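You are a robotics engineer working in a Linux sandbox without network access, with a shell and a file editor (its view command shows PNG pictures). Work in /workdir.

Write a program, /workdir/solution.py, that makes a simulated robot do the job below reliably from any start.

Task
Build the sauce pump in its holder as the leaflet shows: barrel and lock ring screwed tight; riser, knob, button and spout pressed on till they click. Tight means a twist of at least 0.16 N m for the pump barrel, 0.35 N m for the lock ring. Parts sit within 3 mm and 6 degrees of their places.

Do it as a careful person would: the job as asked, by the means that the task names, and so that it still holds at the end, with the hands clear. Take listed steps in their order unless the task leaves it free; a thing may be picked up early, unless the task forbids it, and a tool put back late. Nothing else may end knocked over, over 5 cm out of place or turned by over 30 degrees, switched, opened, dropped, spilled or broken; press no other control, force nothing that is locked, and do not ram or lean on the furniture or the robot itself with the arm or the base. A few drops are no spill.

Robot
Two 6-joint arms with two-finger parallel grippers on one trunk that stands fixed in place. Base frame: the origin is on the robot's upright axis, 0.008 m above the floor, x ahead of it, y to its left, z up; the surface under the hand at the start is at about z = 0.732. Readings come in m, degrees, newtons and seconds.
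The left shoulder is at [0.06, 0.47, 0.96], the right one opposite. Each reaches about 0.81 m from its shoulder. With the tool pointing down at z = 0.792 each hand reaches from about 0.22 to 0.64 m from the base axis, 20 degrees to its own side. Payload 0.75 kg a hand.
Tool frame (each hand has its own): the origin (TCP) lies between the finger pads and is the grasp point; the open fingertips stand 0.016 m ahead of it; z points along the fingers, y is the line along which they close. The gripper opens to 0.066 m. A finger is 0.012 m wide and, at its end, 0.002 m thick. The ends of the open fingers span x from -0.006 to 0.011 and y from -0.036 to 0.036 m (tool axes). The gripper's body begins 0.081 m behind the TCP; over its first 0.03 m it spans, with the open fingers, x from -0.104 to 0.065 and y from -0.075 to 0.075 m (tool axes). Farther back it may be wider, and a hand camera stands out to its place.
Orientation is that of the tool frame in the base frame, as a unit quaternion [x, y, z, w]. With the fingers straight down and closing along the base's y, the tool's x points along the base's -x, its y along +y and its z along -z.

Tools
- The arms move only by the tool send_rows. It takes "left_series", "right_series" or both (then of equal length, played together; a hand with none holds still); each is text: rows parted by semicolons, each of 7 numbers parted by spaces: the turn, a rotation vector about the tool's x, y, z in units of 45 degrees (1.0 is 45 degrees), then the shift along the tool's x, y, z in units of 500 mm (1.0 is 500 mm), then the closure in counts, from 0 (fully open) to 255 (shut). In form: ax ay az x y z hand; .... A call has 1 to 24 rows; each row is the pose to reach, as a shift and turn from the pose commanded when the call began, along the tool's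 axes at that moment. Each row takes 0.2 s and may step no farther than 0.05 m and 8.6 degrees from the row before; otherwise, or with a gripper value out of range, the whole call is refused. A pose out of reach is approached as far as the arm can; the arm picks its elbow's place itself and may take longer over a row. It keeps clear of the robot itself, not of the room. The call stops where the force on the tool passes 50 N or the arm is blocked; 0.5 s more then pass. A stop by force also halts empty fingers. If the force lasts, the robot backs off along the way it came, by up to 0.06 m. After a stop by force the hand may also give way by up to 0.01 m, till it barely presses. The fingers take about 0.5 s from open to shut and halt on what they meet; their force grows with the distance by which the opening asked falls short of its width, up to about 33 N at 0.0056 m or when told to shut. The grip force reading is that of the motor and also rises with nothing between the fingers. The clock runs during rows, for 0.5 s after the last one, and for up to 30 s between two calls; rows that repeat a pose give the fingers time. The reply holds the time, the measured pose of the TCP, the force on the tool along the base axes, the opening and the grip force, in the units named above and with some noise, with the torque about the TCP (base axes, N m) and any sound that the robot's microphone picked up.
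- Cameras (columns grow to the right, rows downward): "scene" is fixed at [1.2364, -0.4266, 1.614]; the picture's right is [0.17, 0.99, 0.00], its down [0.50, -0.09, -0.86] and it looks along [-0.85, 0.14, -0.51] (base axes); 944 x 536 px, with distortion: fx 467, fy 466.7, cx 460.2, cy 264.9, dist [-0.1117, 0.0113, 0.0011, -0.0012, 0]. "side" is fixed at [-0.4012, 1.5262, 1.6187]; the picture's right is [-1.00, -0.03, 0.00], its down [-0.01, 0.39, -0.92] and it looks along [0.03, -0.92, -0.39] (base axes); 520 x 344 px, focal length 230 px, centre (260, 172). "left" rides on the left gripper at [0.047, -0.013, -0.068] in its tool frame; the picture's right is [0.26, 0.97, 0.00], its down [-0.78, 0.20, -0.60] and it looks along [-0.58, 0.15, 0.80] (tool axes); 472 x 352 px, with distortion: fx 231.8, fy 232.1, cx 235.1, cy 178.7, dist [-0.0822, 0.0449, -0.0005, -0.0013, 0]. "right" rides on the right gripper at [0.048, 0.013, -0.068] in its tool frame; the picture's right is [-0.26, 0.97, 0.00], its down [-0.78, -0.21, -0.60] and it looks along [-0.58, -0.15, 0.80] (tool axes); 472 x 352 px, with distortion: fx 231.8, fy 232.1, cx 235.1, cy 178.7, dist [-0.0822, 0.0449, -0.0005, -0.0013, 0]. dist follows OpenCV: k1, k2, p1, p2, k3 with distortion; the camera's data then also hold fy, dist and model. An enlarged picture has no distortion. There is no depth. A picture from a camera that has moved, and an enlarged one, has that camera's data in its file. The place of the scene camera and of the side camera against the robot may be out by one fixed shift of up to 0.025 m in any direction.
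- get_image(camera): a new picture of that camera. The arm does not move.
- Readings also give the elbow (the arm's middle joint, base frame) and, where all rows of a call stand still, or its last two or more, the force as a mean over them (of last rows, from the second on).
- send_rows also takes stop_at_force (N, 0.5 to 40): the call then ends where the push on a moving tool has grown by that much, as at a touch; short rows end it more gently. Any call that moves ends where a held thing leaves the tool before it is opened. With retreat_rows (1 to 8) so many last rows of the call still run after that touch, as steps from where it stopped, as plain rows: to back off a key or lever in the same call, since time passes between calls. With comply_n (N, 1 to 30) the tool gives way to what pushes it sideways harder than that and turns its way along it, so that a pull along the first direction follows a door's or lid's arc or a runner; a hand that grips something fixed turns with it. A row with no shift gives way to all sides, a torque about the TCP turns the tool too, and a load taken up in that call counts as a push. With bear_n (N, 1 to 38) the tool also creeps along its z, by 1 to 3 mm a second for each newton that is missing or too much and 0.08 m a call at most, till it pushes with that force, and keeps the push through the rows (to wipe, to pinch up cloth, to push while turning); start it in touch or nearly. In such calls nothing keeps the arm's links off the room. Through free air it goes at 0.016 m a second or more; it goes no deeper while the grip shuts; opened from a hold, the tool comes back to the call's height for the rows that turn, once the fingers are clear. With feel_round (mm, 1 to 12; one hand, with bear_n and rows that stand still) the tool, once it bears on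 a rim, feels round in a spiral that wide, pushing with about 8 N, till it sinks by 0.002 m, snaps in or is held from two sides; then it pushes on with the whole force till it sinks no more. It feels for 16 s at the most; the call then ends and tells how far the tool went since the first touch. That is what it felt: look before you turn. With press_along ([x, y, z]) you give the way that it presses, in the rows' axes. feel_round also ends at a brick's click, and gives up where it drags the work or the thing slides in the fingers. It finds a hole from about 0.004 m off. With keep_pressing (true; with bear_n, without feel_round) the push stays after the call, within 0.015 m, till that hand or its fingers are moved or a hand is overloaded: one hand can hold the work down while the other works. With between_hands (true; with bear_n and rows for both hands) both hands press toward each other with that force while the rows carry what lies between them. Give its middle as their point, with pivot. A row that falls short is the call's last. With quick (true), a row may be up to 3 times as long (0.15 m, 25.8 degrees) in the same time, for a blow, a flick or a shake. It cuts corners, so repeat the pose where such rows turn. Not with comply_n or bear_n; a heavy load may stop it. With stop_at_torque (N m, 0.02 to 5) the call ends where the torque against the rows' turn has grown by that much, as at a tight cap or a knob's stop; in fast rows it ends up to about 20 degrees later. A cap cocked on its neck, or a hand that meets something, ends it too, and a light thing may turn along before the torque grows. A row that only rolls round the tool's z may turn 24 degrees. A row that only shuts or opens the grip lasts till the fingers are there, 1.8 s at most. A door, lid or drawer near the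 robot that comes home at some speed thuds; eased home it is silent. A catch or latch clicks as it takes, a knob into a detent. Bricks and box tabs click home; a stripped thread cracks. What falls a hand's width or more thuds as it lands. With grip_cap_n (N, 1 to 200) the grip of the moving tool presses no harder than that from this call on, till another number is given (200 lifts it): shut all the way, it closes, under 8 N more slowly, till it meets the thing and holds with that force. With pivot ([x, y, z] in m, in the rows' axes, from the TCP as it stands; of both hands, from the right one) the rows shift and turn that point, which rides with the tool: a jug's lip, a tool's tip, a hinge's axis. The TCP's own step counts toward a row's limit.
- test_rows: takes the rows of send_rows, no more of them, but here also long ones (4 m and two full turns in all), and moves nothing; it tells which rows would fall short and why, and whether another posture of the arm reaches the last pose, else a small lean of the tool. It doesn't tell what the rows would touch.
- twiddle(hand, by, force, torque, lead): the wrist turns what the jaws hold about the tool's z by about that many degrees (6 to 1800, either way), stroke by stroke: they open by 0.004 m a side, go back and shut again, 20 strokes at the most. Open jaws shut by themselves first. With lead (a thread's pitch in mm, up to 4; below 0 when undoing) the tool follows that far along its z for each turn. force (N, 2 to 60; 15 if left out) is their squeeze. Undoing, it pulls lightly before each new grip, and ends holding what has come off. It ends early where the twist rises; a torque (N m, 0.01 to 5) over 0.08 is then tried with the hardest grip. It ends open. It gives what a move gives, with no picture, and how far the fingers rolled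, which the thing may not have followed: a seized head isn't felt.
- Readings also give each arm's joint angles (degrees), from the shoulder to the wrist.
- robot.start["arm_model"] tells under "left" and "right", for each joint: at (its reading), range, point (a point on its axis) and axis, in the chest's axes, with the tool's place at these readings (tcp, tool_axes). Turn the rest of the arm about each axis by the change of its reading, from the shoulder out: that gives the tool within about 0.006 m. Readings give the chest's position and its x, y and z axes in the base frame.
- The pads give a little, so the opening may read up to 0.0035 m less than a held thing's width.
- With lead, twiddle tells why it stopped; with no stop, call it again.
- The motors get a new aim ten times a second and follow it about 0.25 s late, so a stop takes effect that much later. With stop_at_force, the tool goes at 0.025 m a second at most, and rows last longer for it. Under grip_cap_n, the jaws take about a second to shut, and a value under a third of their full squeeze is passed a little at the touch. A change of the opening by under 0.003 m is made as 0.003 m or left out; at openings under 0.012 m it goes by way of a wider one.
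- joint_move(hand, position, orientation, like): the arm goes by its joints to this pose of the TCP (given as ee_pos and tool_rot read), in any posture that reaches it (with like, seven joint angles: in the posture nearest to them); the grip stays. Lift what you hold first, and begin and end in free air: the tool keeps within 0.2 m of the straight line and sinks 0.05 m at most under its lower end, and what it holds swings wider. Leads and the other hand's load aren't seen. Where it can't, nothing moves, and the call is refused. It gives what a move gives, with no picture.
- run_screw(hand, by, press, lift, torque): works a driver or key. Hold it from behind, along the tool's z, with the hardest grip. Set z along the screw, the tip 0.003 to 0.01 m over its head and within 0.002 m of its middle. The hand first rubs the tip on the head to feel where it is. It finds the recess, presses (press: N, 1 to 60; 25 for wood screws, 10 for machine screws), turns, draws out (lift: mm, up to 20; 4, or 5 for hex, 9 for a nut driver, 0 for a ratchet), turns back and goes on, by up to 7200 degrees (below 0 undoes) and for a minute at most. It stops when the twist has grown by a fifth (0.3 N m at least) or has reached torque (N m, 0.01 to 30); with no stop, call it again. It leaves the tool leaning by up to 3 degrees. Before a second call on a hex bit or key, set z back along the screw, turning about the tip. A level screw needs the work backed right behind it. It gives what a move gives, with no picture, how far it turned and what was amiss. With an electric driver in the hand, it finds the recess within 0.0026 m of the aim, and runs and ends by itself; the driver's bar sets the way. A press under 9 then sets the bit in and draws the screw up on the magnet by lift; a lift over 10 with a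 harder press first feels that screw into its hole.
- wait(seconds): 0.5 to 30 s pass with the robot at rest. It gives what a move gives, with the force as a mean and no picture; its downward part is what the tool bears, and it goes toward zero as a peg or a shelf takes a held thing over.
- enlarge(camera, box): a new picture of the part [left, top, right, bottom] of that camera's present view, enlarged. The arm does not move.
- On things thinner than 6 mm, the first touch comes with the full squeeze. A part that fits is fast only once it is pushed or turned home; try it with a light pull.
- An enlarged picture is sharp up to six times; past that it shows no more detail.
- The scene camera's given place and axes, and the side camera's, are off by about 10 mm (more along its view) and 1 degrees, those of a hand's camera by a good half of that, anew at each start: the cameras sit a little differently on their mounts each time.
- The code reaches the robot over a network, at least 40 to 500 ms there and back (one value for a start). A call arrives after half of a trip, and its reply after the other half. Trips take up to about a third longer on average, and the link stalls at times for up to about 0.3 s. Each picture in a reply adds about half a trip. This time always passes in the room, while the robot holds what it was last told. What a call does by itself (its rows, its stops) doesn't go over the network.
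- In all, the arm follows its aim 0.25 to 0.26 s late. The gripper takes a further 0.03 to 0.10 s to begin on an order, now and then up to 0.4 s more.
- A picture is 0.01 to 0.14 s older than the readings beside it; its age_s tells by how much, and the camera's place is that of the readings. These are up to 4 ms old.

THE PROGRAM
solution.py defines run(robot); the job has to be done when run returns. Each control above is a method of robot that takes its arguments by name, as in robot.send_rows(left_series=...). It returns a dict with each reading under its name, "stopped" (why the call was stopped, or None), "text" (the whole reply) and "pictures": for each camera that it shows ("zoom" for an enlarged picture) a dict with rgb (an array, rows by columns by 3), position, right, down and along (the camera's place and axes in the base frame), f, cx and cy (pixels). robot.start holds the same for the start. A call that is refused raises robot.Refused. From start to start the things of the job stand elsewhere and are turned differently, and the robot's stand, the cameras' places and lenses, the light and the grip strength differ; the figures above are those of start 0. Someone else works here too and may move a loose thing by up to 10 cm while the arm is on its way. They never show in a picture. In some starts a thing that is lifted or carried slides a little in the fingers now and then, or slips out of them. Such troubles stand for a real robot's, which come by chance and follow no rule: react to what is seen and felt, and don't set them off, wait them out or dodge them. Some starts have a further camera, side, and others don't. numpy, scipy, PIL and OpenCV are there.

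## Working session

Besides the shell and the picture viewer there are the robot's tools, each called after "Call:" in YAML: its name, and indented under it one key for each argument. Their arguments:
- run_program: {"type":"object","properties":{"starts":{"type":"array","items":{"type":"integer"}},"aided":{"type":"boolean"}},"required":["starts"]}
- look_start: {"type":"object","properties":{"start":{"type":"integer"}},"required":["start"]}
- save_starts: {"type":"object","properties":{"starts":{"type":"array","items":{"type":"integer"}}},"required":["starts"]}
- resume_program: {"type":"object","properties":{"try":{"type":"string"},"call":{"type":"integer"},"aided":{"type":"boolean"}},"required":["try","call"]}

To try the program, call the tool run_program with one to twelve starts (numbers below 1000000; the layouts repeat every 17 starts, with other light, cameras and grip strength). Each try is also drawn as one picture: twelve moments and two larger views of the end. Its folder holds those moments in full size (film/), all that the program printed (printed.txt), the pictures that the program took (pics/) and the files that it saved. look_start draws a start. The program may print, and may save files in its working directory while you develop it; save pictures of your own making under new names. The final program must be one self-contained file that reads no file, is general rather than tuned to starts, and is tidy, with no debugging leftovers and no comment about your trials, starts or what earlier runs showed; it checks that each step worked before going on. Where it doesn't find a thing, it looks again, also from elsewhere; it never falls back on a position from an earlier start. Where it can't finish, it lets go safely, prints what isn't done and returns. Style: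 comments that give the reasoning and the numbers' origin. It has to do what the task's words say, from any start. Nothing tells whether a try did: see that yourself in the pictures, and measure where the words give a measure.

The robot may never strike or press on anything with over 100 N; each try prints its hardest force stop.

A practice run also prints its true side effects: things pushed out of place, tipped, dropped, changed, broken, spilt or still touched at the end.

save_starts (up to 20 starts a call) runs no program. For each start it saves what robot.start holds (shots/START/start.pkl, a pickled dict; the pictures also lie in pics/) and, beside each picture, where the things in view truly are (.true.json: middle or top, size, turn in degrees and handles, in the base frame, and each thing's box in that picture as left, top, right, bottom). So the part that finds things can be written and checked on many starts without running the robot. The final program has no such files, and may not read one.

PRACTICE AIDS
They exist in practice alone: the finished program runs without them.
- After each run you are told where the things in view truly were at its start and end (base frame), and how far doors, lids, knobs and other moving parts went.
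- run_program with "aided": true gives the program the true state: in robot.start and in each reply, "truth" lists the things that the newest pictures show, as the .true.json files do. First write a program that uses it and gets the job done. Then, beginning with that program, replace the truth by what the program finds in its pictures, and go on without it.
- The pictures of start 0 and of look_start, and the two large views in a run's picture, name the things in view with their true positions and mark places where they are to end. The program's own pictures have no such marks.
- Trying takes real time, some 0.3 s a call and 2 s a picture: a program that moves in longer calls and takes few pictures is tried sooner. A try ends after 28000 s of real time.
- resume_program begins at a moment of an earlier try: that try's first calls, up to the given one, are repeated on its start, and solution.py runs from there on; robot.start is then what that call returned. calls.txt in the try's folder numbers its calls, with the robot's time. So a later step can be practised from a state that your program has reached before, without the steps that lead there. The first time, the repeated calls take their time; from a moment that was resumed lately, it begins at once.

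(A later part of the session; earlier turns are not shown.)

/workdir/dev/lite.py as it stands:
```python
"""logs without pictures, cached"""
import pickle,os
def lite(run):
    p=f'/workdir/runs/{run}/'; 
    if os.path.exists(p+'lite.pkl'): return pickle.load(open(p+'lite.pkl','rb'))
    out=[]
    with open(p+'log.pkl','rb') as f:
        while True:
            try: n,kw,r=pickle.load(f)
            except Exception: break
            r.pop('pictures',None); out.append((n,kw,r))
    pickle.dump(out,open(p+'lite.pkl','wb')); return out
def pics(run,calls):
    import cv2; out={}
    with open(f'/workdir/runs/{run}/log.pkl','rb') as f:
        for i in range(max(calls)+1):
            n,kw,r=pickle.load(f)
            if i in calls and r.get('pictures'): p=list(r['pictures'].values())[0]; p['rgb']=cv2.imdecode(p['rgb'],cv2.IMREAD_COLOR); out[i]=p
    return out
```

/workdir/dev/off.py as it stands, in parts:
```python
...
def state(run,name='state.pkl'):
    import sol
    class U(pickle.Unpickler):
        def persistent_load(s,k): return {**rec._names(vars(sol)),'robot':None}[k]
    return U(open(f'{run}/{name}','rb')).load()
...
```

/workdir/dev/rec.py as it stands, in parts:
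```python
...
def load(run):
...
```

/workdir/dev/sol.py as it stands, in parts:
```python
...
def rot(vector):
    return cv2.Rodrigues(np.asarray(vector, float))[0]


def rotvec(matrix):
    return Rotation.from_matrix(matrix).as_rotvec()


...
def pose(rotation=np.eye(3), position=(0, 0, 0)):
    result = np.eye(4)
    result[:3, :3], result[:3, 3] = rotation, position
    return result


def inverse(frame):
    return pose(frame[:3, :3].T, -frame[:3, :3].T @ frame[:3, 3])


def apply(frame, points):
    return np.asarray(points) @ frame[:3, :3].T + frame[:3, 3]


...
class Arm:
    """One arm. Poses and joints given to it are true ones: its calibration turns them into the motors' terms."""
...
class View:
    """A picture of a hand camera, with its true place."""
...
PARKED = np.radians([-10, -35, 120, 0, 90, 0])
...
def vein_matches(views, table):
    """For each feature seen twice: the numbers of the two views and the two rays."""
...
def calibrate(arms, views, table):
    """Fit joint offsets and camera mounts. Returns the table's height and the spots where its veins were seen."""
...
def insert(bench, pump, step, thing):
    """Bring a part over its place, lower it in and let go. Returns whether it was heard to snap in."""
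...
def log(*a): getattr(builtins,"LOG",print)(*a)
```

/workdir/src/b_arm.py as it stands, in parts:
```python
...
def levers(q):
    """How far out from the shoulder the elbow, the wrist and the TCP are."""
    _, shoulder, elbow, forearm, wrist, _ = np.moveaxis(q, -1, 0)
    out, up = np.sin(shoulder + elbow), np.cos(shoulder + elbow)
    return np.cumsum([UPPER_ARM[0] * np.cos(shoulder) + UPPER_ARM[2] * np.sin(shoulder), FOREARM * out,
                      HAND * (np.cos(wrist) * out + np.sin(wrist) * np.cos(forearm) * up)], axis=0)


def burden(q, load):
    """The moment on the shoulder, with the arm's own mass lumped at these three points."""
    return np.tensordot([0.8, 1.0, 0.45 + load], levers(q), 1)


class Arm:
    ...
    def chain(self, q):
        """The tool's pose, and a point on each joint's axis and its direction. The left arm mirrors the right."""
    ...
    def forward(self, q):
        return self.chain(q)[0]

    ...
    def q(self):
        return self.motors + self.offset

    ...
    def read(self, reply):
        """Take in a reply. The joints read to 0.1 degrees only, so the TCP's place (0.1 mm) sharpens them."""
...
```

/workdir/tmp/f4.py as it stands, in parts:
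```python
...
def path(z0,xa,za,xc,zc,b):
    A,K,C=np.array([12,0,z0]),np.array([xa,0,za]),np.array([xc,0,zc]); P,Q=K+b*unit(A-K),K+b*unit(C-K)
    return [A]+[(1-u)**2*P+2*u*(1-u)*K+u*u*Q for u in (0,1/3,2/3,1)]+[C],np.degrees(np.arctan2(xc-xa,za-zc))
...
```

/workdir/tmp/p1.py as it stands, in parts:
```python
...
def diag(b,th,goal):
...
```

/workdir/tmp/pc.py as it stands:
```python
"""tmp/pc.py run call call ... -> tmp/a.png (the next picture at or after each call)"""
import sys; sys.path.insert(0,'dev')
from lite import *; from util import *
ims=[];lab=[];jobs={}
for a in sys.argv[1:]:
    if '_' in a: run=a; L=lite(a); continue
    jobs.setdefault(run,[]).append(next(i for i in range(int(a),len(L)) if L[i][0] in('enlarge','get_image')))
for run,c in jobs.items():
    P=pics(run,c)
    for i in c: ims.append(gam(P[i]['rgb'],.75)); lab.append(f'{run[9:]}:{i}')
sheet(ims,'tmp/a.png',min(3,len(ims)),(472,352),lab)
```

```bash
cd /workdir && cat > tmp/z1.py <<'E'
import sys,re,glob,os; sys.path.insert(0,'dev')
import numpy as np
from lite import *
for p in sorted(glob.glob('runs/04[45]*')):
    run=os.path.basename(p); L=lite(run); T=[x for x in L[0][2]['truth'] if x['name'] in('valve block','piston','rod guide','lock ring','pump lid')]
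    tz=np.mean([x['foot_top_z'][0] for x in T])
    txt=open(p+'/log.txt').read(); m=re.search(r'calibrated ([\d.]+) (\d+)',txt); ct=float(m[1])
    z=(ct-tz)*1e3; out={'left':[],'right':[]}
    for l in txt.splitlines():
        if ' goal ' in l: arm=l.split()[2]
        mm=re.search(r'mouth ([\d.]+) \[(.*)\]',l)
        if mm and float(mm[1])>.3: z+=float(mm[2].split()[2]); out[arm].append(round(z,1))
    print(run[4:],'table err %.1f'%((ct-tz)*1e3),m[2],{k:(round(float(np.median(v)),1),round(float(np.std(v)),1),len(v)) for k,v in out.items() if v})
E
export OMP_NUM_THREADS=1; time python3 tmp/z1.py
```

```text
start39 table err -1.0 7298 {}
start40 table err 0.5 5501 {'left': (-0.6, 0.0, 1), 'right': (1.2, 0.1, 2)}
start41 table err 0.2 6427 {'left': (0.8, 1.1, 2), 'right': (-0.6, 0.3, 2)}
start42 table err 0.1 3932 {}
start43 table err 1.0 3020 {'left': (0.5, 0.2, 7), 'right': (0.2, 0.2, 3)}
start44 table err -1.8 4569 {'left': (-2.6, 0.0, 1), 'right': (-2.8, 0.5, 15)}
start45 table err -0.9 4220 {'right': (-1.9, 0.5, 15)}
start46 table err 0.8 5239 {'left': (-0.5, 0.2, 7), 'right': (0.4, 0.4, 8)}
start47 table err 0.0 5429 {'left': (-0.8, 0.3, 5), 'right': (-0.1, 0.5, 11)}
start48 table err -2.1 5165 {'left': (-2.0, 0.7, 12), 'right': (-1.9, 0.4, 3)}
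start53 table err 1.2 5113 {'left': (-0.2, 0.5, 11), 'right': (0.8, 0.4, 4)}
start55 table err -1.2 5198 {'left': (-1.9, 0.2, 6), 'right': (-1.5, 0.5, 9)}
start49 table err 1.2 5776 {'left': (1.0, 0.6, 5), 'right': (0.7, 0.6, 10)}
start50 table err 0.3 4581 {'left': (1.1, 0.6, 6), 'right': (0.8, 0.6, 10)}
start51 table err 0.2 3367 {'left': (-2.0, 0.2, 2), 'right': (0.0, 0.4, 3)}
start52 table err 0.9 4114 {'left': (2.4, 0.6, 6), 'right': (1.8, 0.7, 9)}
start54 table err -1.2 2512 {'left': (-1.8, 0.5, 15)}
start57 table err -0.1 2301 {'left': (-1.4, 0.2, 6), 'right': (0.5, 0.6, 9)}
start58 table err 0.2 4983 {'left': (5.7, 1.5, 7), 'right': (0.9, 1.2, 8)}
start59 table err -0.6 6048 {'left': (-0.6, 0.6, 5), 'right': (0.4, 0.9, 11)}
start60 table err 0.9 5584 {'left': (0.6, 0.2, 3), 'right': (0.9, 1.7, 12)}
start73 table err -0.9 5918 {'left': (-1.3, 1.5, 18), 'right': (-1.1, 0.5, 3)}
real	0m2.166s
user	0m1.862s
sys	0m0.213s
```

```bash
cd /workdir && sed -n 1,236p src/b_arm.py
```

```text
# ---------------------------------------------------------------- arms

# Link lengths and joint ranges as in robot.start["arm_model"], whose third joint is a dummy.
JOINTS = [0, 1, 3, 4, 5, 6]
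UPPER_ARM = np.array([0.06, 0.0, 0.30])
FOREARM, HAND = 0.30, 0.1997
# The ranges are narrowed to stay clear of the stretched elbow and the straight wrist.
LOWEST = np.radians([-120, -70, 24, -110, 10, -173])
HIGHEST = np.radians([120, 69.7, 165, 110, 122, 173])
FULL_GAP = 0.066
STIFFNESS = np.array([150, 290, 370, 80, 135, 18])  # N m a radian, measured against the fixed holder
EASE = (0.5, 0.33, 0.22, 0.16, 0.12, 0.09, 0.06, 0.03, 0)
HEAVY = 1.3  # kg m: from this moment on the shoulder's motor lifts only slowly, and from about 1.45 not at all


def levers(q):
    """How far out from the shoulder the elbow, the wrist and the TCP are."""
    _, shoulder, elbow, forearm, wrist, _ = np.moveaxis(q, -1, 0)
    out, up = np.sin(shoulder + elbow), np.cos(shoulder + elbow)
    return np.cumsum([UPPER_ARM[0] * np.cos(shoulder) + UPPER_ARM[2] * np.sin(shoulder), FOREARM * out,
                      HAND * (np.cos(wrist) * out + np.sin(wrist) * np.cos(forearm) * up)], axis=0)


def burden(q, load):
    """The moment on the shoulder, with the arm's own mass lumped at these three points."""
    return np.tensordot([0.8, 1.0, 0.45 + load], levers(q), 1)


class Arm:
    """One arm. Poses and joints given to it are true ones: its calibration turns them into the motors' terms."""

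    def __init__(self, robot, name):
        self.robot, self.name = robot, name
        self.side = 1 if name == "left" else -1
        self.shoulder = np.array([0.06, 0.47 * self.side, 0.96])
        self.offset = np.zeros(6)
        self.closure = self.snaps = self.load = 0
        self.read(robot.start)
        self.aim, self.doubt, self.stickiness = self.motors.copy(), np.full(6, 8.0), np.ones(6)
        self.given_mount = inverse(self.forward(self.motors)) @ given_place(robot.start["pictures"][name])
        self.mount = self.given_mount
        self.lens = robot.start["pictures"][name]

    def chain(self, q):
        """The tool's pose, and a point on each joint's axis and its direction. The left arm mirrors the right."""
        s = -self.side
        r = rot([0, 0, s * q[0]])
        axes = [s * UP, r[:, 1], r[:, 1]]
        r = r @ rot([0, q[1], 0])
        elbow = self.shoulder + r @ UPPER_ARM
        r = r @ rot([0, q[2] - np.pi / 2, 0])
        wrist = elbow + FOREARM * r[:, 0]
        axes.append(s * r[:, 0])
        r = r @ rot([s * q[3], 0, 0])
        axes.append(r[:, 1])
        r = r @ rot([0, q[4], 0])
        axes.append(s * r[:, 0])
        r = r @ rot([s * q[5], 0, 0])
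        tool = pose(np.column_stack([-r[:, 2], r[:, 1], r[:, 0]]), wrist + HAND * r[:, 0])
        return tool, np.array([self.shoulder, self.shoulder, elbow, wrist, wrist, wrist]), np.array(axes)

    def forward(self, q):
        return self.chain(q)[0]

    def solve(self, tools):
        """Joints (elbow up, wrist bent down) for one pose or a stack of them, and whether the arm can take them."""
        tools = np.asarray(tools)
        reach = tools[..., :3, 3] - HAND * tools[..., :3, 2] - self.shoulder
        heading = np.arctan2(reach[..., 1], reach[..., 0])
        out, span = np.hypot(reach[..., 0], reach[..., 1]), np.linalg.norm(reach, axis=-1)
        upper, crank = length(UPPER_ARM), np.arctan2(UPPER_ARM[0], UPPER_ARM[2])
        bend = np.arccos(np.clip((span ** 2 - upper ** 2 - FOREARM ** 2) / (2 * upper * FOREARM), -1, 1))
        rise = np.arctan2(FOREARM * np.sin(bend), upper + FOREARM * np.cos(bend))
        q1, q2 = np.arctan2(out, reach[..., 2]) - rise - crank, bend + crank
        pitch = q1 + q2 - np.pi / 2
        along = np.stack([np.cos(heading) * np.cos(pitch), np.sin(heading) * np.cos(pitch), -np.sin(pitch)], -1)
        across = np.stack([-np.sin(heading), np.cos(heading), 0 * heading], -1)
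        normal = np.cross(along, across)
        x, y, z = (tools[..., :3, k] for k in range(3))
        q3 = np.arctan2((z * across).sum(-1), -(z * normal).sum(-1))
        q4 = np.arccos(np.clip((z * along).sum(-1), -1, 1))
        q5 = np.arctan2((y * along).sum(-1), -(x * along).sum(-1))
        s = -self.side
        q = np.stack([s * heading, q1, q2, s * q3, q4, s * q5], -1)
        return q, self.clear_of_body(tools) & (self.overshoot(q) < 0)

    def clear_of_body(self, tools):
        """The robot keeps the hands this far from the platform that it stands on, and from the shoulder's post."""
        x, y, z = np.moveaxis(tools[..., :3, :3] @ HAND_CORNERS.T + tools[..., :3, 3:], -2, 0)
        return (((x > 0.21) | (z > 0.845)) & (np.hypot(x - self.shoulder[0], y - self.shoulder[1]) > 0.1)).all(-1)

    def overshoot(self, q):
        """How far a posture lies beyond the joints' ranges."""
        return np.maximum(LOWEST + self.offset - q, q - self.offset - HIGHEST).max(-1)

    def reaches(self, tools):
        return bool(np.all(self.solve(tools)[1]))

    def postures(self, tools):
        """Joints for poses that were planned to be in range, and may since have shifted a little."""
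        q = self.solve(tools)[0]
        if np.any(self.overshoot(q) > np.radians(5)):
            raise Trouble("the arm does not reach there")
        return q

    def inward(self, point):
        return unit((self.shoulder - point) * [1, 1, 0])

    @property
    def q(self):
        return self.motors + self.offset

    @property
    def tool(self):
        return self.forward(self.q)

    def read(self, reply):
        """Take in a reply. The joints read to 0.1 degrees only, so the TCP's place (0.1 mm) sharpens them."""
        self.reply = reply
        coarse = np.radians(np.array(reply[self.name + "_joint angles"])[JOINTS])
        tool, points, axes = self.chain(coarse)
        lever = np.cross(axes, tool[:3, 3] - points).T
        miss = np.array(reply[self.name + "_ee_pos"]) - tool[:3, 3]
        self.motors = coarse + lever.T @ np.linalg.solve(lever @ lever.T + 0.02 * np.eye(3), miss)
        self.gap = reply[self.name + "_finger_gap"]
        self.force = np.array(reply[self.name + "_ft_force"])
        self.moment = np.array(reply[self.name + "_moment"])
        self.snaps += any(sound in str(reply.get("heard")) for sound in ("snap", "click"))

    def friction(self, q):
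        """How far each joint sags beyond its aim, and how far friction makes it drag behind.

        Measured on both arms. The shoulder's figures grow with the wrist's distance and with the load.
        """
        reach = levers(q) @ [0, 1, 1.05 * self.load]
        return (np.radians([0, 2.4 * reach + 0.13, 0.4 + 0.55 * self.load, 0, 0, 0]),
                np.radians([0.16, 1.2 * reach + 0.52, 0.35, 0.17, 0.2, 0.2]) * self.stickiness)

    def steps(self, start, end):
        """Aims from start to end, halved until each is within what a row may step."""
        shift, turn = distance(self.forward(start), self.forward(end))
        if shift < 0.048 and turn < 8.3:
            return [end]
        return self.steps(start, (start + end) / 2) + self.steps((start + end) / 2, end)

    def send(self, aims):
        """Play aims as rows."""
        rows = [row for start, end in zip([self.aim, *aims], aims) for row in self.steps(start, end)]
        for first in range(0, len(rows), 24):
            origin, text = inverse(self.forward(self.aim)), []
            for aim in rows[first:first + 24]:
                step = origin @ self.forward(aim)
                numbers = np.r_[np.degrees(rotvec(step[:3, :3])) / 45, step[:3, 3] / 0.5]
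                text.append(" ".join(f"{n:.5f}" for n in numbers) + f" {self.closure}")
            self.aim = aim
            self.read(self.robot.send_rows(**{self.name + "_series": ";".join(text)}))
            if self.reply["stopped"]:
                self.aim, self.doubt = self.motors.copy(), np.full(6, 8.0)
                if "left the tool" in self.reply["stopped"]:
                    raise Lost("it slipped out of the fingers")
                raise Trouble("the arm met something")
            if "out of reach" in self.reply["text"]:
                self.aim, self.doubt = self.motors - self.friction(self.motors)[0], np.full(6, 8.0)
                raise Trouble("the arm does not reach there")

    def lead(self, path):
        """Aims that take the joints through postures against their friction, and how far each last turns one way."""
        aims, last, run = [], self.motors, np.zeros(6)
        for q in np.asarray(path) - self.offset:
            sag, drag = self.friction(q)
            step = np.where(np.abs(q - last) > np.radians(0.03), q - last, 0)
            last, run = last + step, np.where(step * run < 0, 0, run) + step
            aims.append(q - sag + drag * np.clip(run / np.radians(0.15), -1, 1))
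        return aims, run

    def paced(self, path):
        """The path in steps that the shoulder keeps up with; if it falls far behind, the robot stops as if blocked."""
        result = [self.q]
        for q in path:
            pace = np.radians(max(18 * (HEAVY - burden(q, self.load)), 0.35))
            result.extend(np.linspace(result[-1], q, int(max(result[-1][1] - q[1], 0) / pace) + 2)[1:])
        return result[1:]

    def follow(self, path, ease=False):
        """Go through postures in free air."""
        path = self.paced(path)
        aims, run = self.lead(path)
        step = path[-1] - (path[-2] if len(path) > 1 else self.q)
        # Ending in tiny steps halves the scatter. After a fast end the wrist needs a little longer to arrive.
        tail = EASE if ease else [0] * int(min(1 + np.degrees(np.abs(step).max()) / 2, 3))
        self.send(aims[:-1] + [aims[-1] - share * step for share in tail])
        self.learn(np.sign(run) * (np.abs(run) > np.radians(0.6)))

    def bear(self, tools, force, point=(0, 0, 0)):
        """Go through poses in touch with the work, pushing a point of the tool down.

        Each joint is wound up by its own share of the load. Aiming lower instead would also push the work sideways.
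        """
        path = self.postures(tools)
        aims = self.lead(path)[0]
        for aim, q in zip(aims, path):
            tool, joints, axes = self.chain(q)
            torques = -force * np.cross(axes, apply(tool, point) - joints)[:, 2]
            if force:
                sag, drag = self.friction(q)
                aim[1] = q[1] - self.offset[1] - sag[1] + drag[1]
            aim += torques / STIFFNESS
        self.send(aims)

    def learn(self, ways):
        """Correct the aim and the friction: a joint that was just moved one way trails by exactly its drag."""
        sag, drag = self.friction(self.motors)
        lead = self.motors - sag - self.aim
        miss = np.where(ways, lead + ways * drag, lead - np.clip(lead, -drag, drag))
        gain = self.doubt / (self.doubt + 1)
        self.aim = self.aim + gain * miss
        self.stickiness = np.clip(self.stickiness * (1 - 0.15 * (1 - gain) * ways * miss / drag), 0.5, 1.6)
        self.doubt = np.where(ways, self.doubt * (1 - gain) + 0.25, self.doubt)

    def line(self, start, goal, step=0.03):
        shift, turn = distance(start, goal)
        count = int(max(shift / step, turn / 7)) + 1
        return self.postures([between(start, goal, (k + 1) / count) for k in range(count)])

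    def arc(self, start, goal, step=0.04):
        """Postures from start to goal with all joints turning evenly, which never leaves their ranges."""
        coarse = [self.forward(start + (goal - start) * k / 8) for k in range(9)]
        shift, turn = np.max([distance(a, b) for a, b in zip(coarse, coarse[1:])], axis=0) * 8
        count = int(max(shift / step, turn / 7.5)) + 1
        return np.array([start + (goal - start) * (k + 1) / count for k in range(count)])

    def move(self, goal, step=0.03):
        self.follow(self.line(self.tool, goal, step))
```

```bash
cd /workdir && cat > tmp/cal1.py <<'E'
import sys,pickle; sys.path.insert(0,'dev')
from off import *
import sol
def raw2(run):
    f=open('runs/'+run+'/log.pkl','rb'); n,k,r0=pickle.load(f)
    dec=lambda r:[p.__setitem__('rgb',cv2.imdecode(p['rgb'],cv2.IMREAD_COLOR)) for p in r['pictures'].values()]
    dec(r0)
    class R: start=r0
    arms={n:Arm(R,n) for n in('left','right')}; views=[]
    while len(views)<32:
        n,kw,r=pickle.load(f)
        if n=='send_rows':
            for a in arms.values(): a.read(r)
        if n=='get_image':
            dec(r); a=arms[kw['camera']]; v=View(r['pictures'][a.name],a); v.truth=r.get('truth',[]); views.append(v)
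    tz=np.mean([x['foot_top_z'][0] for x in r0['truth'] if x['name'] in('valve block','piston','rod guide','lock ring','pump lid')])
    return list(arms.values()),views,tz
if __name__=='__main__':
  np.set_printoptions(linewidth=200,suppress=True,precision=2)
  for run in sys.argv[1:]:
    arms,views,tz=raw2(run); M=vein_matches(views,.738); a,b=M[:2]
    print(run,'LL',((a<16)&(b<16)).sum(),'RR',((a>=16)&(b>=16)).sum(),'LR',((a>=16)&(b<16)).sum(),np.bincount(np.r_[a,b],minlength=32))
    t,sp=calibrate(arms,views,.738); print(' table err',(t-tz)*1e3,'agree',len(sp)/len(a))
    for A in arms: print(' ',np.degrees(A.offset),(A.mount-A.given_mount)[:3,3]*1e3,np.degrees(rotvec(A.mount[:3,:3]@A.given_mount[:3,:3].T)))
E
export OMP_NUM_THREADS=1; python3 dev/build.py >/dev/null; python3 tmp/cal1.py 045_start58 045_start57 045_start52 044_start44 045_start54; python3 tmp/pc.py 045_start58 3 7 11 35 39 43; cat src/c_view.py
```

```text
045_start58 LL 4665 RR 1924 LR 680 [483 758 828 666 678 767 590 376 202 504 712 648 676 688 879 555 393 288 257 267 328 426 300 262  98 177 285 276 271 264 337 299]
 table err 0.19877493368258836 agree 0.6855138258357408
  [ 0.93 -0.2   0.3  -3.73  0.77  1.1 ] [4.47 0.4  3.52] [ 0.18  0.27 -0.1 ]
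  [-0.01  0.07 -0.47  0.79  1.49  1.49] [-1.16 -0.19 -0.77] [0.57 0.33 0.12]
045_start57 LL 1394 RR 1309 LR 313 [215 304 395 318 247 202 112  93   0 116 278  48  68  63 327 315 309 150 172 166 267 263 167 117  46  90 116 248 218 189 205 208]
 table err -0.1313153765609698 agree 0.7629310344827587
  [ 0.17  0.33 -0.47  0.52 -0.65 -3.34] [-2.64  1.34 -3.  ] [-0.87 -0.19  0.27]
  [-0.39  0.2  -0.05  0.17  0.3   1.21] [-5.28  6.12 -6.12] [-0.11 -0.45  0.04]
045_start52 LL 1885 RR 2862 LR 308 [270 309 287 215 521 354 229 118  42 286 300 185 165 202 361 234 408 423 369 430 531 557 442 255  95 291 350 468 317 274 473 349]
 table err 0.8577714276878368 agree 0.8138476755687438
  [-0.65 -0.17  0.02  2.42 -0.95  1.16] [ 0.9   1.78 -7.44] [ 0.3   0.16 -0.11]
  [-0.25  0.19 -0.4  -0.16  0.81 -2.74] [-0.87  4.02  9.95] [-0.79  0.5  -0.26]
044_start44 LL 1728 RR 2876 LR 889 [474 717 518 388 305  93 165  48  27  47 424  48  34  77 584 396 562 345 312 234 431 484 352 495 285 327 255 575 613 541 358 472]
 table err -1.8015870678323997 agree 0.831785909339159
  [-0.22  0.16 -0.04  0.86  1.32  1.44] [-7.06  3.61 13.15] [ 0.3   0.33 -0.13]
  [ 1.29  0.36  0.03 -3.61  0.64 -2.35] [ 4.13  3.09 -0.92] [-0.29  0.52 -0.21]
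045_start54 LL 1470 RR 1795 LR 670 [277 191 312 290 113 241 126 195 166 150 181 309 306 321 270 162 309 280 387 467 330 336 181 130 142 104 296 132 225 200 479 262]
 table err -1.1858717543811181 agree 0.6383735705209657
  [-0.89 -0.15  0.23  3.48 -1.54  0.09] [-3.23  2.1   2.7 ] [ 0.04 -0.34 -0.02]
  [-0.13 -0.18  0.63 -0.95 -0.81 -1.4 ] [-1.56 -1.59 -3.9 ] [-0.37  0.65 -0.11]


# ---------------------------------------------------------------- pictures

def given_place(picture):
    """The camera's pose as the robot reckons it (x right, y down, z along)."""
    u, _, v = np.linalg.svd(np.column_stack([picture["right"], picture["down"], picture["along"]]))
    return pose(u @ v, picture["position"])


class View:
    """A picture of a hand camera, with its true place."""

    def __init__(self, picture, arm, motors=None):
        self.arm, self.gap, self.rgb = arm, arm.gap, picture["rgb"]
        self.focal = np.array([picture["f"], picture.get("fy", picture["f"])])
        self.centre = np.array([picture["cx"], picture["cy"]])
        self.dist = np.array(picture.get("dist", np.zeros(5)), float)
        self.motors = arm.solve(given_place(picture) @ inverse(arm.given_mount))[0] if motors is None else motors
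        self.locate()

    def locate(self):
        self.tool = self.arm.forward(self.motors + self.arm.offset)
        self.place = self.tool @ self.arm.mount
        self.eye = self.place[:3, 3]
        self.hiders = fingers_at(self.tool, self.gap)

    def clear(self):
        """A mask of the pixels that are well clear of the hand's own fingers."""
        height, width = self.rgb.shape[:2]
        pixels = np.stack(np.meshgrid(np.arange(2, width, 4), np.arange(2, height, 4)), -1)
        points = self.eye + 0.2 * unit(self.rays(pixels)) @ self.place[:3, :3].T
        hidden = np.any([shape.hides(apply(inverse(place), points), apply(inverse(place), self.eye))
                         for shape, place in self.hiders], axis=0)
        mask = cv2.erode((~hidden).reshape(pixels.shape[:2]).astype(np.uint8), np.ones((5, 5)))
        return cv2.resize(mask, (width, height), interpolation=cv2.INTER_NEAREST)

    @cached_property
    def edges(self):
        return edge_field(self.rgb)

    def project(self, points):
        """Pixels of points; those behind the camera or far off its axis come out beyond the picture."""
        local = (points - self.eye) @ self.place[:3, :3]
        depth = np.maximum(local[..., 2], 1e-3)
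        x, y = local[..., 0] / depth, local[..., 1] / depth
        if self.dist.any():
            k1, k2, p1, p2, k3 = self.dist
            r2 = np.minimum(x * x + y * y, 2.2)
            scale = 1 + r2 * (k1 + r2 * (k2 + r2 * k3))
            x, y = (x * scale + 2 * p1 * x * y + p2 * (r2 + 2 * x * x),
                    y * scale + 2 * p2 * x * y + p1 * (r2 + 2 * y * y))
        return np.stack([x, y], -1) * self.focal + self.centre

    def rays(self, pixels):
        """Directions in the camera's own axes."""
        matrix = np.array([[self.focal[0], 0, self.centre[0]], [0, self.focal[1], self.centre[1]], [0, 0, 1]])
        flat = cv2.undistortPointsIter(np.asarray(pixels, float).reshape(-1, 1, 2), matrix, self.dist,
                                       None, None, (cv2.TERM_CRITERIA_COUNT, 12, 0)).reshape(-1, 2)
        return np.c_[flat, np.ones(len(flat))]

    def contains(self, pixels, margin=2):
        size = np.array(self.rgb.shape[1::-1])
        return np.all((pixels >= margin) & (pixels <= size - 1 - margin), axis=-1)
```

View /workdir/tmp/a.png

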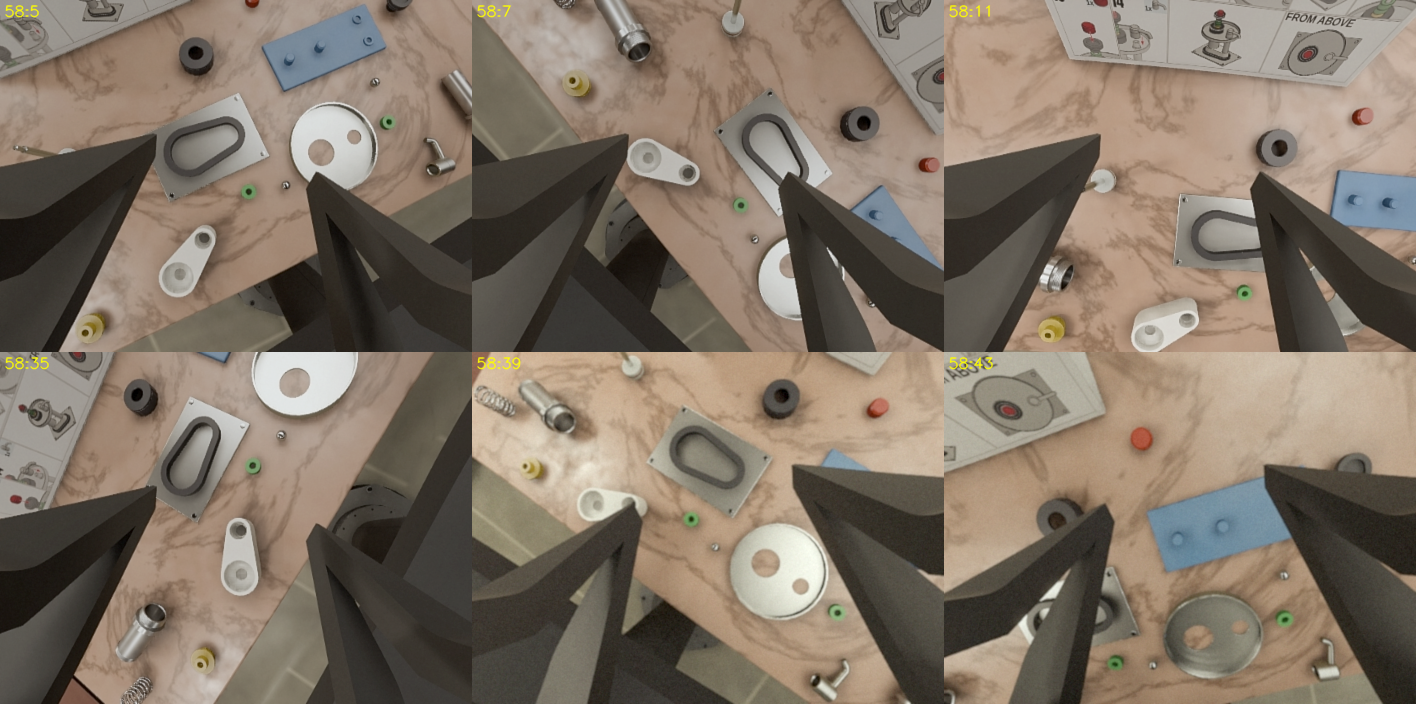

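```bash
cd /workdir && cat > tmp/cal2.py <<'E'
import sys,pickle,os; sys.path.insert(0,'dev'); sys.path.insert(0,'tmp')
from cal1 import *
np.set_printoptions(linewidth=200,suppress=True,precision=2)
def get(run):
    c=f'tmp/cal_{run}.pkl'
    if not os.path.exists(c):
        arms,views,tz=raw2(run); M=vein_matches(views,.738)
        for v in views: v.rgb=None
        for a in arms: a.robot=None; a.reply=None; a.lens=None
        pickle.dump((arms,views,tz,M),open(c,'wb'))
    return pickle.load(open(c,'rb'))
def cal(arms,views,M,extra,table=.738,tols=(0.03, 0.01, 0.004, 0.002, 0.001, 0.001, 0.001, 0.001),js=[0.035]*6):
    first, second, rays_a, rays_b = M
    spread = np.r_[np.tile(list(js) + [0.006] * 3 + [0.01] * 3+list(extra), len(arms)), 0.015]
    load = np.bincount(np.r_[first, second], minlength=len(views))
    weight = 1 / (0.0005 * np.sqrt(1 + (load[first] + load[second]) / 60))
    def sightings(x):
        X=x[:-1].reshape(2,-1); places=[]
        for arm, own in zip(arms, X):
            arm.mount = pose(rot(own[9:12]) @ arm.given_mount[:3, :3], arm.given_mount[:3, 3] + own[6:9])
        for k,view in enumerate(views):
            own=X[k//16]; lv=levers(view.motors); q=view.motors+own[:6]+[0,own[13]*(burden(view.motors,0)-.8),own[14]*(lv[1]-lv[0]+.45*(lv[2]-lv[0])-.4),0,0,0]
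            places.append(view.arm.forward(q)@view.arm.mount)
        places, height, spots = np.array(places), table + x[-1], []
        for index, rays in ((first, rays_a), (second, rays_b)):
            rays=rays.copy(); rays[:,2]+=X[index//16,12]
            eyes, ways = places[index, :3, 3], np.einsum("nij,nj->ni", places[index, :3, :3], rays)
            spots.append(eyes[:, :2] + ways[:, :2] * ((height - eyes[:, 2]) / ways[:, 2])[:, None])
        return spots[0], (spots[0] - spots[1]) * 0.3 / (places[:, 2, 3].mean() - height)
    x = np.zeros(len(spread))
    for tolerance in tols:
        miss = sightings(x)[1]
        slopes = np.stack([sightings(x + 1e-5 * step)[1] - miss for step in np.eye(len(x))], -1) / 1e-5
        trust = (weight / np.sqrt(1 + (np.linalg.norm(miss, axis=1) / tolerance) ** 2))[:, None]
        a = np.vstack([(slopes * trust[..., None]).reshape(-1, len(x)), np.diag(1 / spread)])
        x = x - np.linalg.lstsq(a, np.r_[(miss * trust).ravel(), x / spread], rcond=None)[0]
    spots, miss = sightings(x); m=np.linalg.norm(miss,axis=1)*1e3
    g=(first>=16).astype(int)+(second>=16)
    return x,np.sqrt(np.diag(np.linalg.inv(a.T@a))),np.array([np.median(m[g==k]) for k in range(3)]),m
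if __name__=='__main__':
  for run in sys.argv[1:]:
    arms,views,tz,M=get(run)
    for nm,ex,tl in (('base',(1e-6,)*3,0),('long',(1e-6,)*3,12),('focal',(.01,1e-6,1e-6),4),('sag',(1e-6,.02,.03),4)):
        x,sd,med,m=cal(arms,views,M,ex,tols=(0.03, 0.01, 0.004, 0.002)+(0.001,)*(4+tl)); X=x[:-1].reshape(2,-1)
        print(run,nm,'tab %.1f±%.1f'%((.738+x[-1]-tz)*1e3,sd[-1]*1e3),'med LL,LR,RR',med,'L',np.degrees(X[0,:6]),X[0,6:9]*1e3,'f%',X[:,12]*100,'sag',np.degrees(X[:,13:]).ravel())
E
export OMP_NUM_THREADS=1; python3 tmp/cal2.py 045_start58 045_start54 045_start52
```

```text
045_start58 base tab 0.2±0.2 med LL,LR,RR [0.83 1.34 0.88] L [ 0.93 -0.2   0.3  -3.73  0.77  1.1 ] [4.47 0.4  3.52] f% [0. 0.] sag [ 0. -0. -0. -0.]
045_start58 long tab 0.2±0.2 med LL,LR,RR [0.83 1.35 0.88] L [ 0.93 -0.22  0.3  -3.73  0.77  1.1 ] [4.47 0.4  3.52] f% [0. 0.] sag [ 0. -0. -0. -0.]
045_start58 focal tab 0.2±0.3 med LL,LR,RR [0.83 1.42 0.87] L [ 0.93 -0.22  0.3  -3.72  0.77  1.1 ] [5.1  0.32 2.81] f% [0.28 0.57] sag [ 0. -0. -0. -0.]
045_start58 sag tab 1.2±0.4 med LL,LR,RR [0.69 1.1  0.78] L [ 0.83 -0.45  0.69 -3.73  0.71  1.15] [3.84 0.18 3.22] f% [0. 0.] sag [ 0.65 -0.28 -0.36 -0.57]
045_start54 base tab -1.2±0.3 med LL,LR,RR [0.87 1.03 0.92] L [-0.89 -0.15  0.23  3.48 -1.54  0.09] [-3.23  2.1   2.7 ] f% [0. 0.] sag [0. 0. 0. 0.]
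045_start54 long tab -1.2±0.3 med LL,LR,RR [0.87 1.04 0.92] L [-0.89 -0.15  0.23  3.48 -1.54  0.09] [-3.23  2.1   2.7 ] f% [0. 0.] sag [0. 0. 0. 0.]
045_start54 focal tab -1.2±0.3 med LL,LR,RR [0.87 1.02 0.93] L [-0.9  -0.16  0.23  3.48 -1.54  0.09] [-2.59  1.99  2.01] f% [0.29 0.33] sag [0. 0. 0. 0.]
045_start54 sag tab 1.2±0.4 med LL,LR,RR [0.84 0.87 0.86] L [-0.75 -0.48  0.51  3.49 -1.52  0.13] [-3.31  1.84  2.12] f% [0. 0.] sag [ 0.35 -0.43  0.57 -0.23]
045_start52 base tab 0.9±0.2 med LL,LR,RR [0.77 0.9  0.51] L [-0.65 -0.17  0.02  2.42 -0.95  1.16] [ 0.9   1.78 -7.44] f% [0. 0.] sag [ 0.  0. -0.  0.]
045_start52 long tab 0.9±0.2 med LL,LR,RR [0.77 0.91 0.51] L [-0.65 -0.18  0.02  2.42 -0.95  1.16] [ 0.89  1.78 -7.45] f% [0. 0.] sag [ 0.  0. -0.  0.]
045_start52 focal tab 0.9±0.2 med LL,LR,RR [0.77 0.86 0.5 ] L [-0.65 -0.18  0.02  2.42 -0.95  1.16] [ 1.16  1.75 -7.76] f% [0.12 0.49] sag [ 0.  0. -0.  0.]
045_start52 sag tab 2.1±0.4 med LL,LR,RR [0.72 0.71 0.48] L [-0.64 -0.45  0.37  2.44 -0.98  1.15] [ 0.38  1.79 -7.71] f% [0. 0.] sag [ 0.37 -0.39  0.1  -0.1 ]
```

```bash
cd /workdir && cat > tmp/cal3.py <<'E'
import sys,pickle,os; sys.path.insert(0,'dev'); sys.path.insert(0,'tmp')
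from cal2 import *
def grav(arm,q):
    tool,J,A=arm.chain(q); pts=[J[2],J[3],J[3]+.5*(tool[:3,3]-J[3])]; ms=[.8,.55,.9]; first=[2,3,6]
    return np.array([sum(-m*np.cross(A[k],p-J[k])[2] for p,m,f in zip(pts,ms,first) if k<f) for k in range(6)])
def feats(views,names):
    F=[];sp=[]
    Q=np.array([v.motors for v in views]); G=np.array([grav(v.arm,v.motors) for v in views])
    D=np.sign(np.array([Q[k]-(Q[k-1] if k%16 else PARKED) for k in range(32)]))
    for n in names:
        j=int(n[1]); f=np.zeros((32,6))
        f[:,j]={'g':G[:,j]/np.abs(G[:,j]).max().clip(1e-9),'s':Q[:,j]-Q[:,j].mean(),'b':np.tanh(G[:,j]/.01),'d':D[:,j],'S':np.sin(Q[:,j]),'C':np.cos(Q[:,j]),'T':np.sin(2*Q[:,j]),'U':np.cos(2*Q[:,j])}[n[0]]
        F.append(f)
    return np.array(F).reshape(-1,32,6)
def cal3(arms,views,M,names,table=.738,x0=None):
    first, second, rays_a, rays_b = [m[::3] for m in M]; F=feats(views,names)
    spread = np.r_[np.tile([0.035]*6 + [0.006] * 3 + [0.01] * 3+[.015]*len(names), len(arms)), 0.015]
    load = np.bincount(np.r_[first, second], minlength=len(views))
    weight = 1 / (0.0005 * np.sqrt(1 + (load[first] + load[second]) / 60))
    def sightings(x):
        X=x[:-1].reshape(2,-1); places=[]
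        for arm, own in zip(arms, X):
            arm.mount = pose(rot(own[9:12]) @ arm.given_mount[:3, :3], arm.given_mount[:3, 3] + own[6:9])
        for k,view in enumerate(views):
            own=X[k//16]; places.append(view.arm.forward(view.motors+own[:6]+own[12:]@F[:,k])@view.arm.mount)
        places, height, spots = np.array(places), table + x[-1], []
        for index, rays in ((first, rays_a), (second, rays_b)):
            eyes, ways = places[index, :3, 3], np.einsum("nij,nj->ni", places[index, :3, :3], rays)
            spots.append(eyes[:, :2] + ways[:, :2] * ((height - eyes[:, 2]) / ways[:, 2])[:, None])
        return spots[0], (spots[0] - spots[1]) * 0.3 / (places[:, 2, 3].mean() - height)
    x = np.zeros(len(spread))
    if x0 is not None: x[:-1].reshape(2,-1)[:,:12]=x0[:-1].reshape(2,-1)[:,:12]; x[-1]=x0[-1]
    for tolerance in ((0.03, 0.01, 0.004, 0.002) if x0 is None else ())+(.002,.001,.001,.001):
        miss = sightings(x)[1]
        slopes = np.stack([sightings(x + 1e-5 * step)[1] - miss for step in np.eye(len(x))], -1) / 1e-5
        trust = (weight / np.sqrt(1 + (np.linalg.norm(miss, axis=1) / tolerance) ** 2))[:, None]
        a = np.vstack([(slopes * trust[..., None]).reshape(-1, len(x)), np.diag(1 / spread)])
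        x = x - np.linalg.lstsq(a, np.r_[(miss * trust).ravel(), x / spread], rcond=None)[0]
    return x,np.median(np.linalg.norm(sightings(x)[1],axis=1))*1e3
if __name__=='__main__':
  sets=['g1 g2','g3 g4','b3','d0','d1 d2','d3 d4 d5','s0','s1 s2','s3 s4','s5','S5 C5','S0 C0 S1 C1 S2 C2 S3 C3 S4 C4 S5 C5']
  print(sets)
  for run in sys.argv[1:]:
    arms,views,tz,M=get(run); x0,m0=cal3(arms,views,M,[])
    print(run,round(m0,2),np.array([cal3(arms,views,M,s.split(),x0=x0)[1] for s in sets]),flush=True)
E
export OMP_NUM_THREADS=1; (python3 tmp/cal3.py 045_start58 045_start54 045_start52 > tmp/o1.txt &  python3 tmp/cal3.py 044_start44 044_start48 045_start51 >tmp/o2.txt; wait); cat tmp/o1.txt tmp/o2.txt
```

```text
['g1 g2', 'g3 g4', 'b3', 'd0', 'd1 d2', 'd3 d4 d5', 's0', 's1 s2', 's3 s4', 's5', 'S5 C5', 'S0 C0 S1 C1 S2 C2 S3 C3 S4 C4 S5 C5']
045_start58 0.88 [0.76 0.84 0.88 0.89 0.88 0.87 0.81 0.75 0.86 0.88 0.88 0.61]
045_start54 0.92 [0.86 0.9  0.91 0.91 0.91 0.9  0.88 0.84 0.91 0.92 0.9  0.79]
045_start52 0.58 [0.55 0.56 0.57 0.59 0.58 0.57 0.58 0.56 0.57 0.58 0.57 0.52]
['g1 g2', 'g3 g4', 'b3', 'd0', 'd1 d2', 'd3 d4 d5', 's0', 's1 s2', 's3 s4', 's5', 'S5 C5', 'S0 C0 S1 C1 S2 C2 S3 C3 S4 C4 S5 C5']
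044_start44 0.6 [0.6  0.6  0.6  0.6  0.6  0.58 0.59 0.59 0.59 0.6  0.59 0.54]
044_start48 0.61 [0.59 0.59 0.61 0.61 0.61 0.61 0.61 0.59 0.61 0.61 0.61 0.56]
045_start51 0.73 [0.73 0.73 0.73 0.73 0.71 0.73 0.74 0.72 0.73 0.72 0.73 0.72]
```

```bash
cd /workdir && cat > tmp/cal4.py <<'E'
import sys,re,glob; sys.path.insert(0,'dev'); sys.path.insert(0,'tmp')
from cal2 import *
from lite import lite
def fe(q,names):
    lv=levers(q); F=np.zeros((len(names),6))
    for k,n in enumerate(names):
        j=int(n[1])
        if n[0]=='g': F[k,j]=burden(q,0)-.8 if j==1 else lv[1]-lv[0]+.45*(lv[2]-lv[0])-.4
        if n[0]=='G': F[k,1]=burden(q,0); F[k,2]=lv[1]-lv[0]+.45*(lv[2]-lv[0])
        if n[0]=='s': F[k,j]=q[j]-[.4,.3,1.4,0,1.2,0][j]
    return F
def cam(arm,q,own,names):
    return arm.forward(q+own[:6]+own[12:]@fe(q,names))@pose(rot(own[9:12]) @ arm.given_mount[:3, :3], arm.given_mount[:3, 3] + own[6:9])
def cal4(arms,views,M,names,sp,table=.738,x0=None):
    first, second, rays_a, rays_b = [m[::2] for m in M]
    spread = np.r_[np.tile([0.035]*6 + [0.006] * 3 + [0.01] * 3+[sp]*len(names), len(arms)), 0.015]
    load = np.bincount(np.r_[first, second], minlength=len(views))
    weight = 1 / (0.0005 * np.sqrt(1 + (load[first] + load[second]) / 60))
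    def sightings(x):
        X=x[:-1].reshape(2,-1)
        places, height, spots = np.array([cam(v.arm,v.motors,X[k//16],names) for k,v in enumerate(views)]), table + x[-1], []
        for index, rays in ((first, rays_a), (second, rays_b)):
            eyes, ways = places[index, :3, 3], np.einsum("nij,nj->ni", places[index, :3, :3], rays)
            spots.append(eyes[:, :2] + ways[:, :2] * ((height - eyes[:, 2]) / ways[:, 2])[:, None])
        return spots[0], (spots[0] - spots[1]) * 0.3 / (places[:, 2, 3].mean() - height)
    x = np.zeros(len(spread))
    if x0 is not None: x[:-1].reshape(2,-1)[:,:12]=x0[:-1].reshape(2,-1)[:,:12]; x[-1]=x0[-1]
    for tolerance in ((0.03, 0.01, 0.004, 0.002) if x0 is None else ())+(.002,.001,.001,.001):
        miss = sightings(x)[1]
        slopes = np.stack([sightings(x + 1e-5 * step)[1] - miss for step in np.eye(len(x))], -1) / 1e-5
        trust = (weight / np.sqrt(1 + (np.linalg.norm(miss, axis=1) / tolerance) ** 2))[:, None]
        a = np.vstack([(slopes * trust[..., None]).reshape(-1, len(x)), np.diag(1 / spread)])
        x = x - np.linalg.lstsq(a, np.r_[(miss * trust).ravel(), x / spread], rcond=None)[0]
    return x
sets=[('g1',.01),('g1 g2',.01),('G0',.01),('s1 s2',.01),('s0 s1 s2 s3 s4',.007),('g1 g2 s0 s1 s2',.005)]
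for run in sys.argv[1:]:
    arms,views,tz,M=get(run); L=lite(run); x0=cal4(arms,views,M,[],0)
    txt=open('runs/'+run+'/log.txt').read(); z=float(re.search(r'calibrated ([\d.]+)',txt)[1]); obs=[]
    S=state('runs/'+run,'stock.pkl')['b']; H=[t for t in S.things if t.kind.name=='holder'][0].place[:3,3]; z=H[2]
    for l in txt.splitlines():
        if 'STEP 10' in l: break
        if ' goal ' in l: k=l.split()[2]=='right'
        mm=re.search(r'\[(\d+)\]  mouth ([\d.]+) \[(.*)\]',l)
        if mm and float(mm[2])>.3:
            z+=float(mm[3].split()[2])/1e3; a=S.arms[k]; a.read(L[int(mm[1])-1][2])
            obs.append((int(k),a.motors.copy(),apply(inverse(a.tool@a.mount),np.r_[H[:2],z+.09])))
    out=[]
    for names,sp in [('',0)]+sets:
        names=names.split(); x=cal4(arms,views,M,names,sp,x0=x0); X=x[:-1].reshape(2,-1)
        e=np.array([(k,apply(cam(arms[k],q,X[k],names),p)[2]-.09-.738-x[-1]) for k,q,p in obs])
        out.append([np.median(e[e[:,0]==k,1])*1e3 if (e[:,0]==k).any() else np.nan for k in (0,1)])
    print(run,' | '.join('%5.1f %5.1f'%tuple(o) for o in out),flush=True)
E
export OMP_NUM_THREADS=1; (python3 tmp/cal4.py 045_start{49,50,51,52,54,57,58,59,60} > tmp/o1.txt &  python3 tmp/cal4.py 045_start73 044_start{43,44,45,46,47,48,53,55} >tmp/o2.txt; wait); cat tmp/o1.txt tmp/o2.txt | tee tmp/o3.txt; python3 -c "
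import numpy as np
A=np.array([[float(x) for x in l.replace('|','').split()[1:]] for l in open('tmp/o3.txt')]).reshape(-1,7,2)
print('mean',np.nanmean(A,(0,2)).round(2),'rms',np.sqrt(np.nanmean(A**2,(0,2))).round(2),'max',np.nanmax(abs(A),(0,2)))"
```

```text
045_start49  -0.6  -1.3 |  -0.7  -1.0 |  -0.7  -1.0 |  -0.7  -1.0 |  -0.8  -0.9 |  -0.6  -0.3 |  -0.6  -0.7
045_start50  -1.1  -1.6 |  -0.9  -1.5 |  -1.0  -1.6 |  -1.0  -1.5 |  -0.8  -1.4 |  -0.6  -0.8 |  -0.6  -0.8
045_start51  -2.4  -0.2 |  -2.2  -0.3 |  -2.2  -0.2 |  -2.3  -0.3 |  -2.3  -0.4 |  -2.4  -0.7 |  -2.4  -0.7
045_start52   1.1  -0.3 |   0.1  -0.4 |   0.2  -0.4 |   0.1  -0.4 |  -0.0  -0.5 |  -0.5  -0.4 |  -0.2  -0.5
045_start54  -0.3   nan |  -0.7   nan |  -0.9   nan |  -0.6   nan |  -0.9   nan |  -1.7   nan |  -1.6   nan
045_start57  -1.9  -0.8 |  -1.7  -1.1 |  -1.6  -1.1 |  -1.7  -1.0 |  -1.9  -1.3 |  -2.4  -1.9 |  -2.4  -1.9
045_start58   3.9  -1.1 |   1.9   0.2 |   2.0   0.1 |   1.9   0.1 |   1.6   0.4 |   0.9  -0.0 |   1.0  -0.1
045_start59  -0.2  -0.1 |   0.1  -0.4 |   0.1  -0.4 |   0.1  -0.4 |  -0.2  -0.6 |  -0.2  -1.1 |  -0.4  -0.8
045_start60  -0.3  -0.3 |  -0.4   0.0 |  -0.4  -0.0 |  -0.5   0.1 |  -0.1  -0.0 |  -0.1   0.3 |  -0.2  -0.2
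045_start73  -0.4  -0.2 |  -0.3  -0.7 |  -0.4  -0.8 |  -0.4  -0.5 |  -0.3  -1.0 |  -1.0  -1.5 |  -0.9  -1.4
044_start43  -0.7  -0.8 |  -0.7  -0.3 |  -0.8  -0.3 |  -0.8  -0.4 |  -0.6  -0.2 |  -0.3  -0.2 |  -0.6  -0.4
044_start44  -0.0  -0.7 |   0.5  -0.6 |   0.4  -0.6 |   0.5  -0.6 |   0.4  -0.5 |   0.7  -0.5 |   0.7  -0.3
044_start45   nan  -0.7 |   nan  -1.1 |   nan  -1.1 |   nan  -1.0 |   nan  -1.2 |   nan  -1.2 |   nan  -1.0
044_start46  -2.2  -1.8 |  -1.4  -1.4 |  -1.4  -1.4 |  -1.4  -1.4 |  -1.5  -1.3 |  -1.1  -0.9 |  -1.2  -1.1
044_start47  -0.7  -0.0 |  -0.7  -0.2 |  -0.8  -0.1 |  -0.7  -0.1 |  -0.8  -0.3 |  -0.9  -0.1 |  -0.9  -0.1
044_start48   0.5   0.8 |  -0.3   0.0 |  -0.4  -0.0 |  -0.2  -0.0 |  -0.6  -0.3 |  -1.7  -1.4 |  -1.3  -0.9
044_start53  -2.2  -1.4 |  -1.3  -1.6 |  -1.4  -1.8 |  -1.4  -1.6 |  -1.1  -1.4 |  -0.8  -1.3 |  -1.1  -1.5
044_start55  -1.0  -1.2 |  -1.5  -1.0 |  -1.5  -1.1 |  -1.5  -1.0 |  -1.6  -1.2 |  -1.8  -1.5 |  -1.8  -1.7
mean [-0.59 -0.64 -0.66 -0.64 -0.69 -0.82 -0.84] rms [1.27 0.99 1.02 0.99 1.01 1.13 1.12] max [3.9 2.2 2.2 2.3 2.3 2.4 2.4]
```

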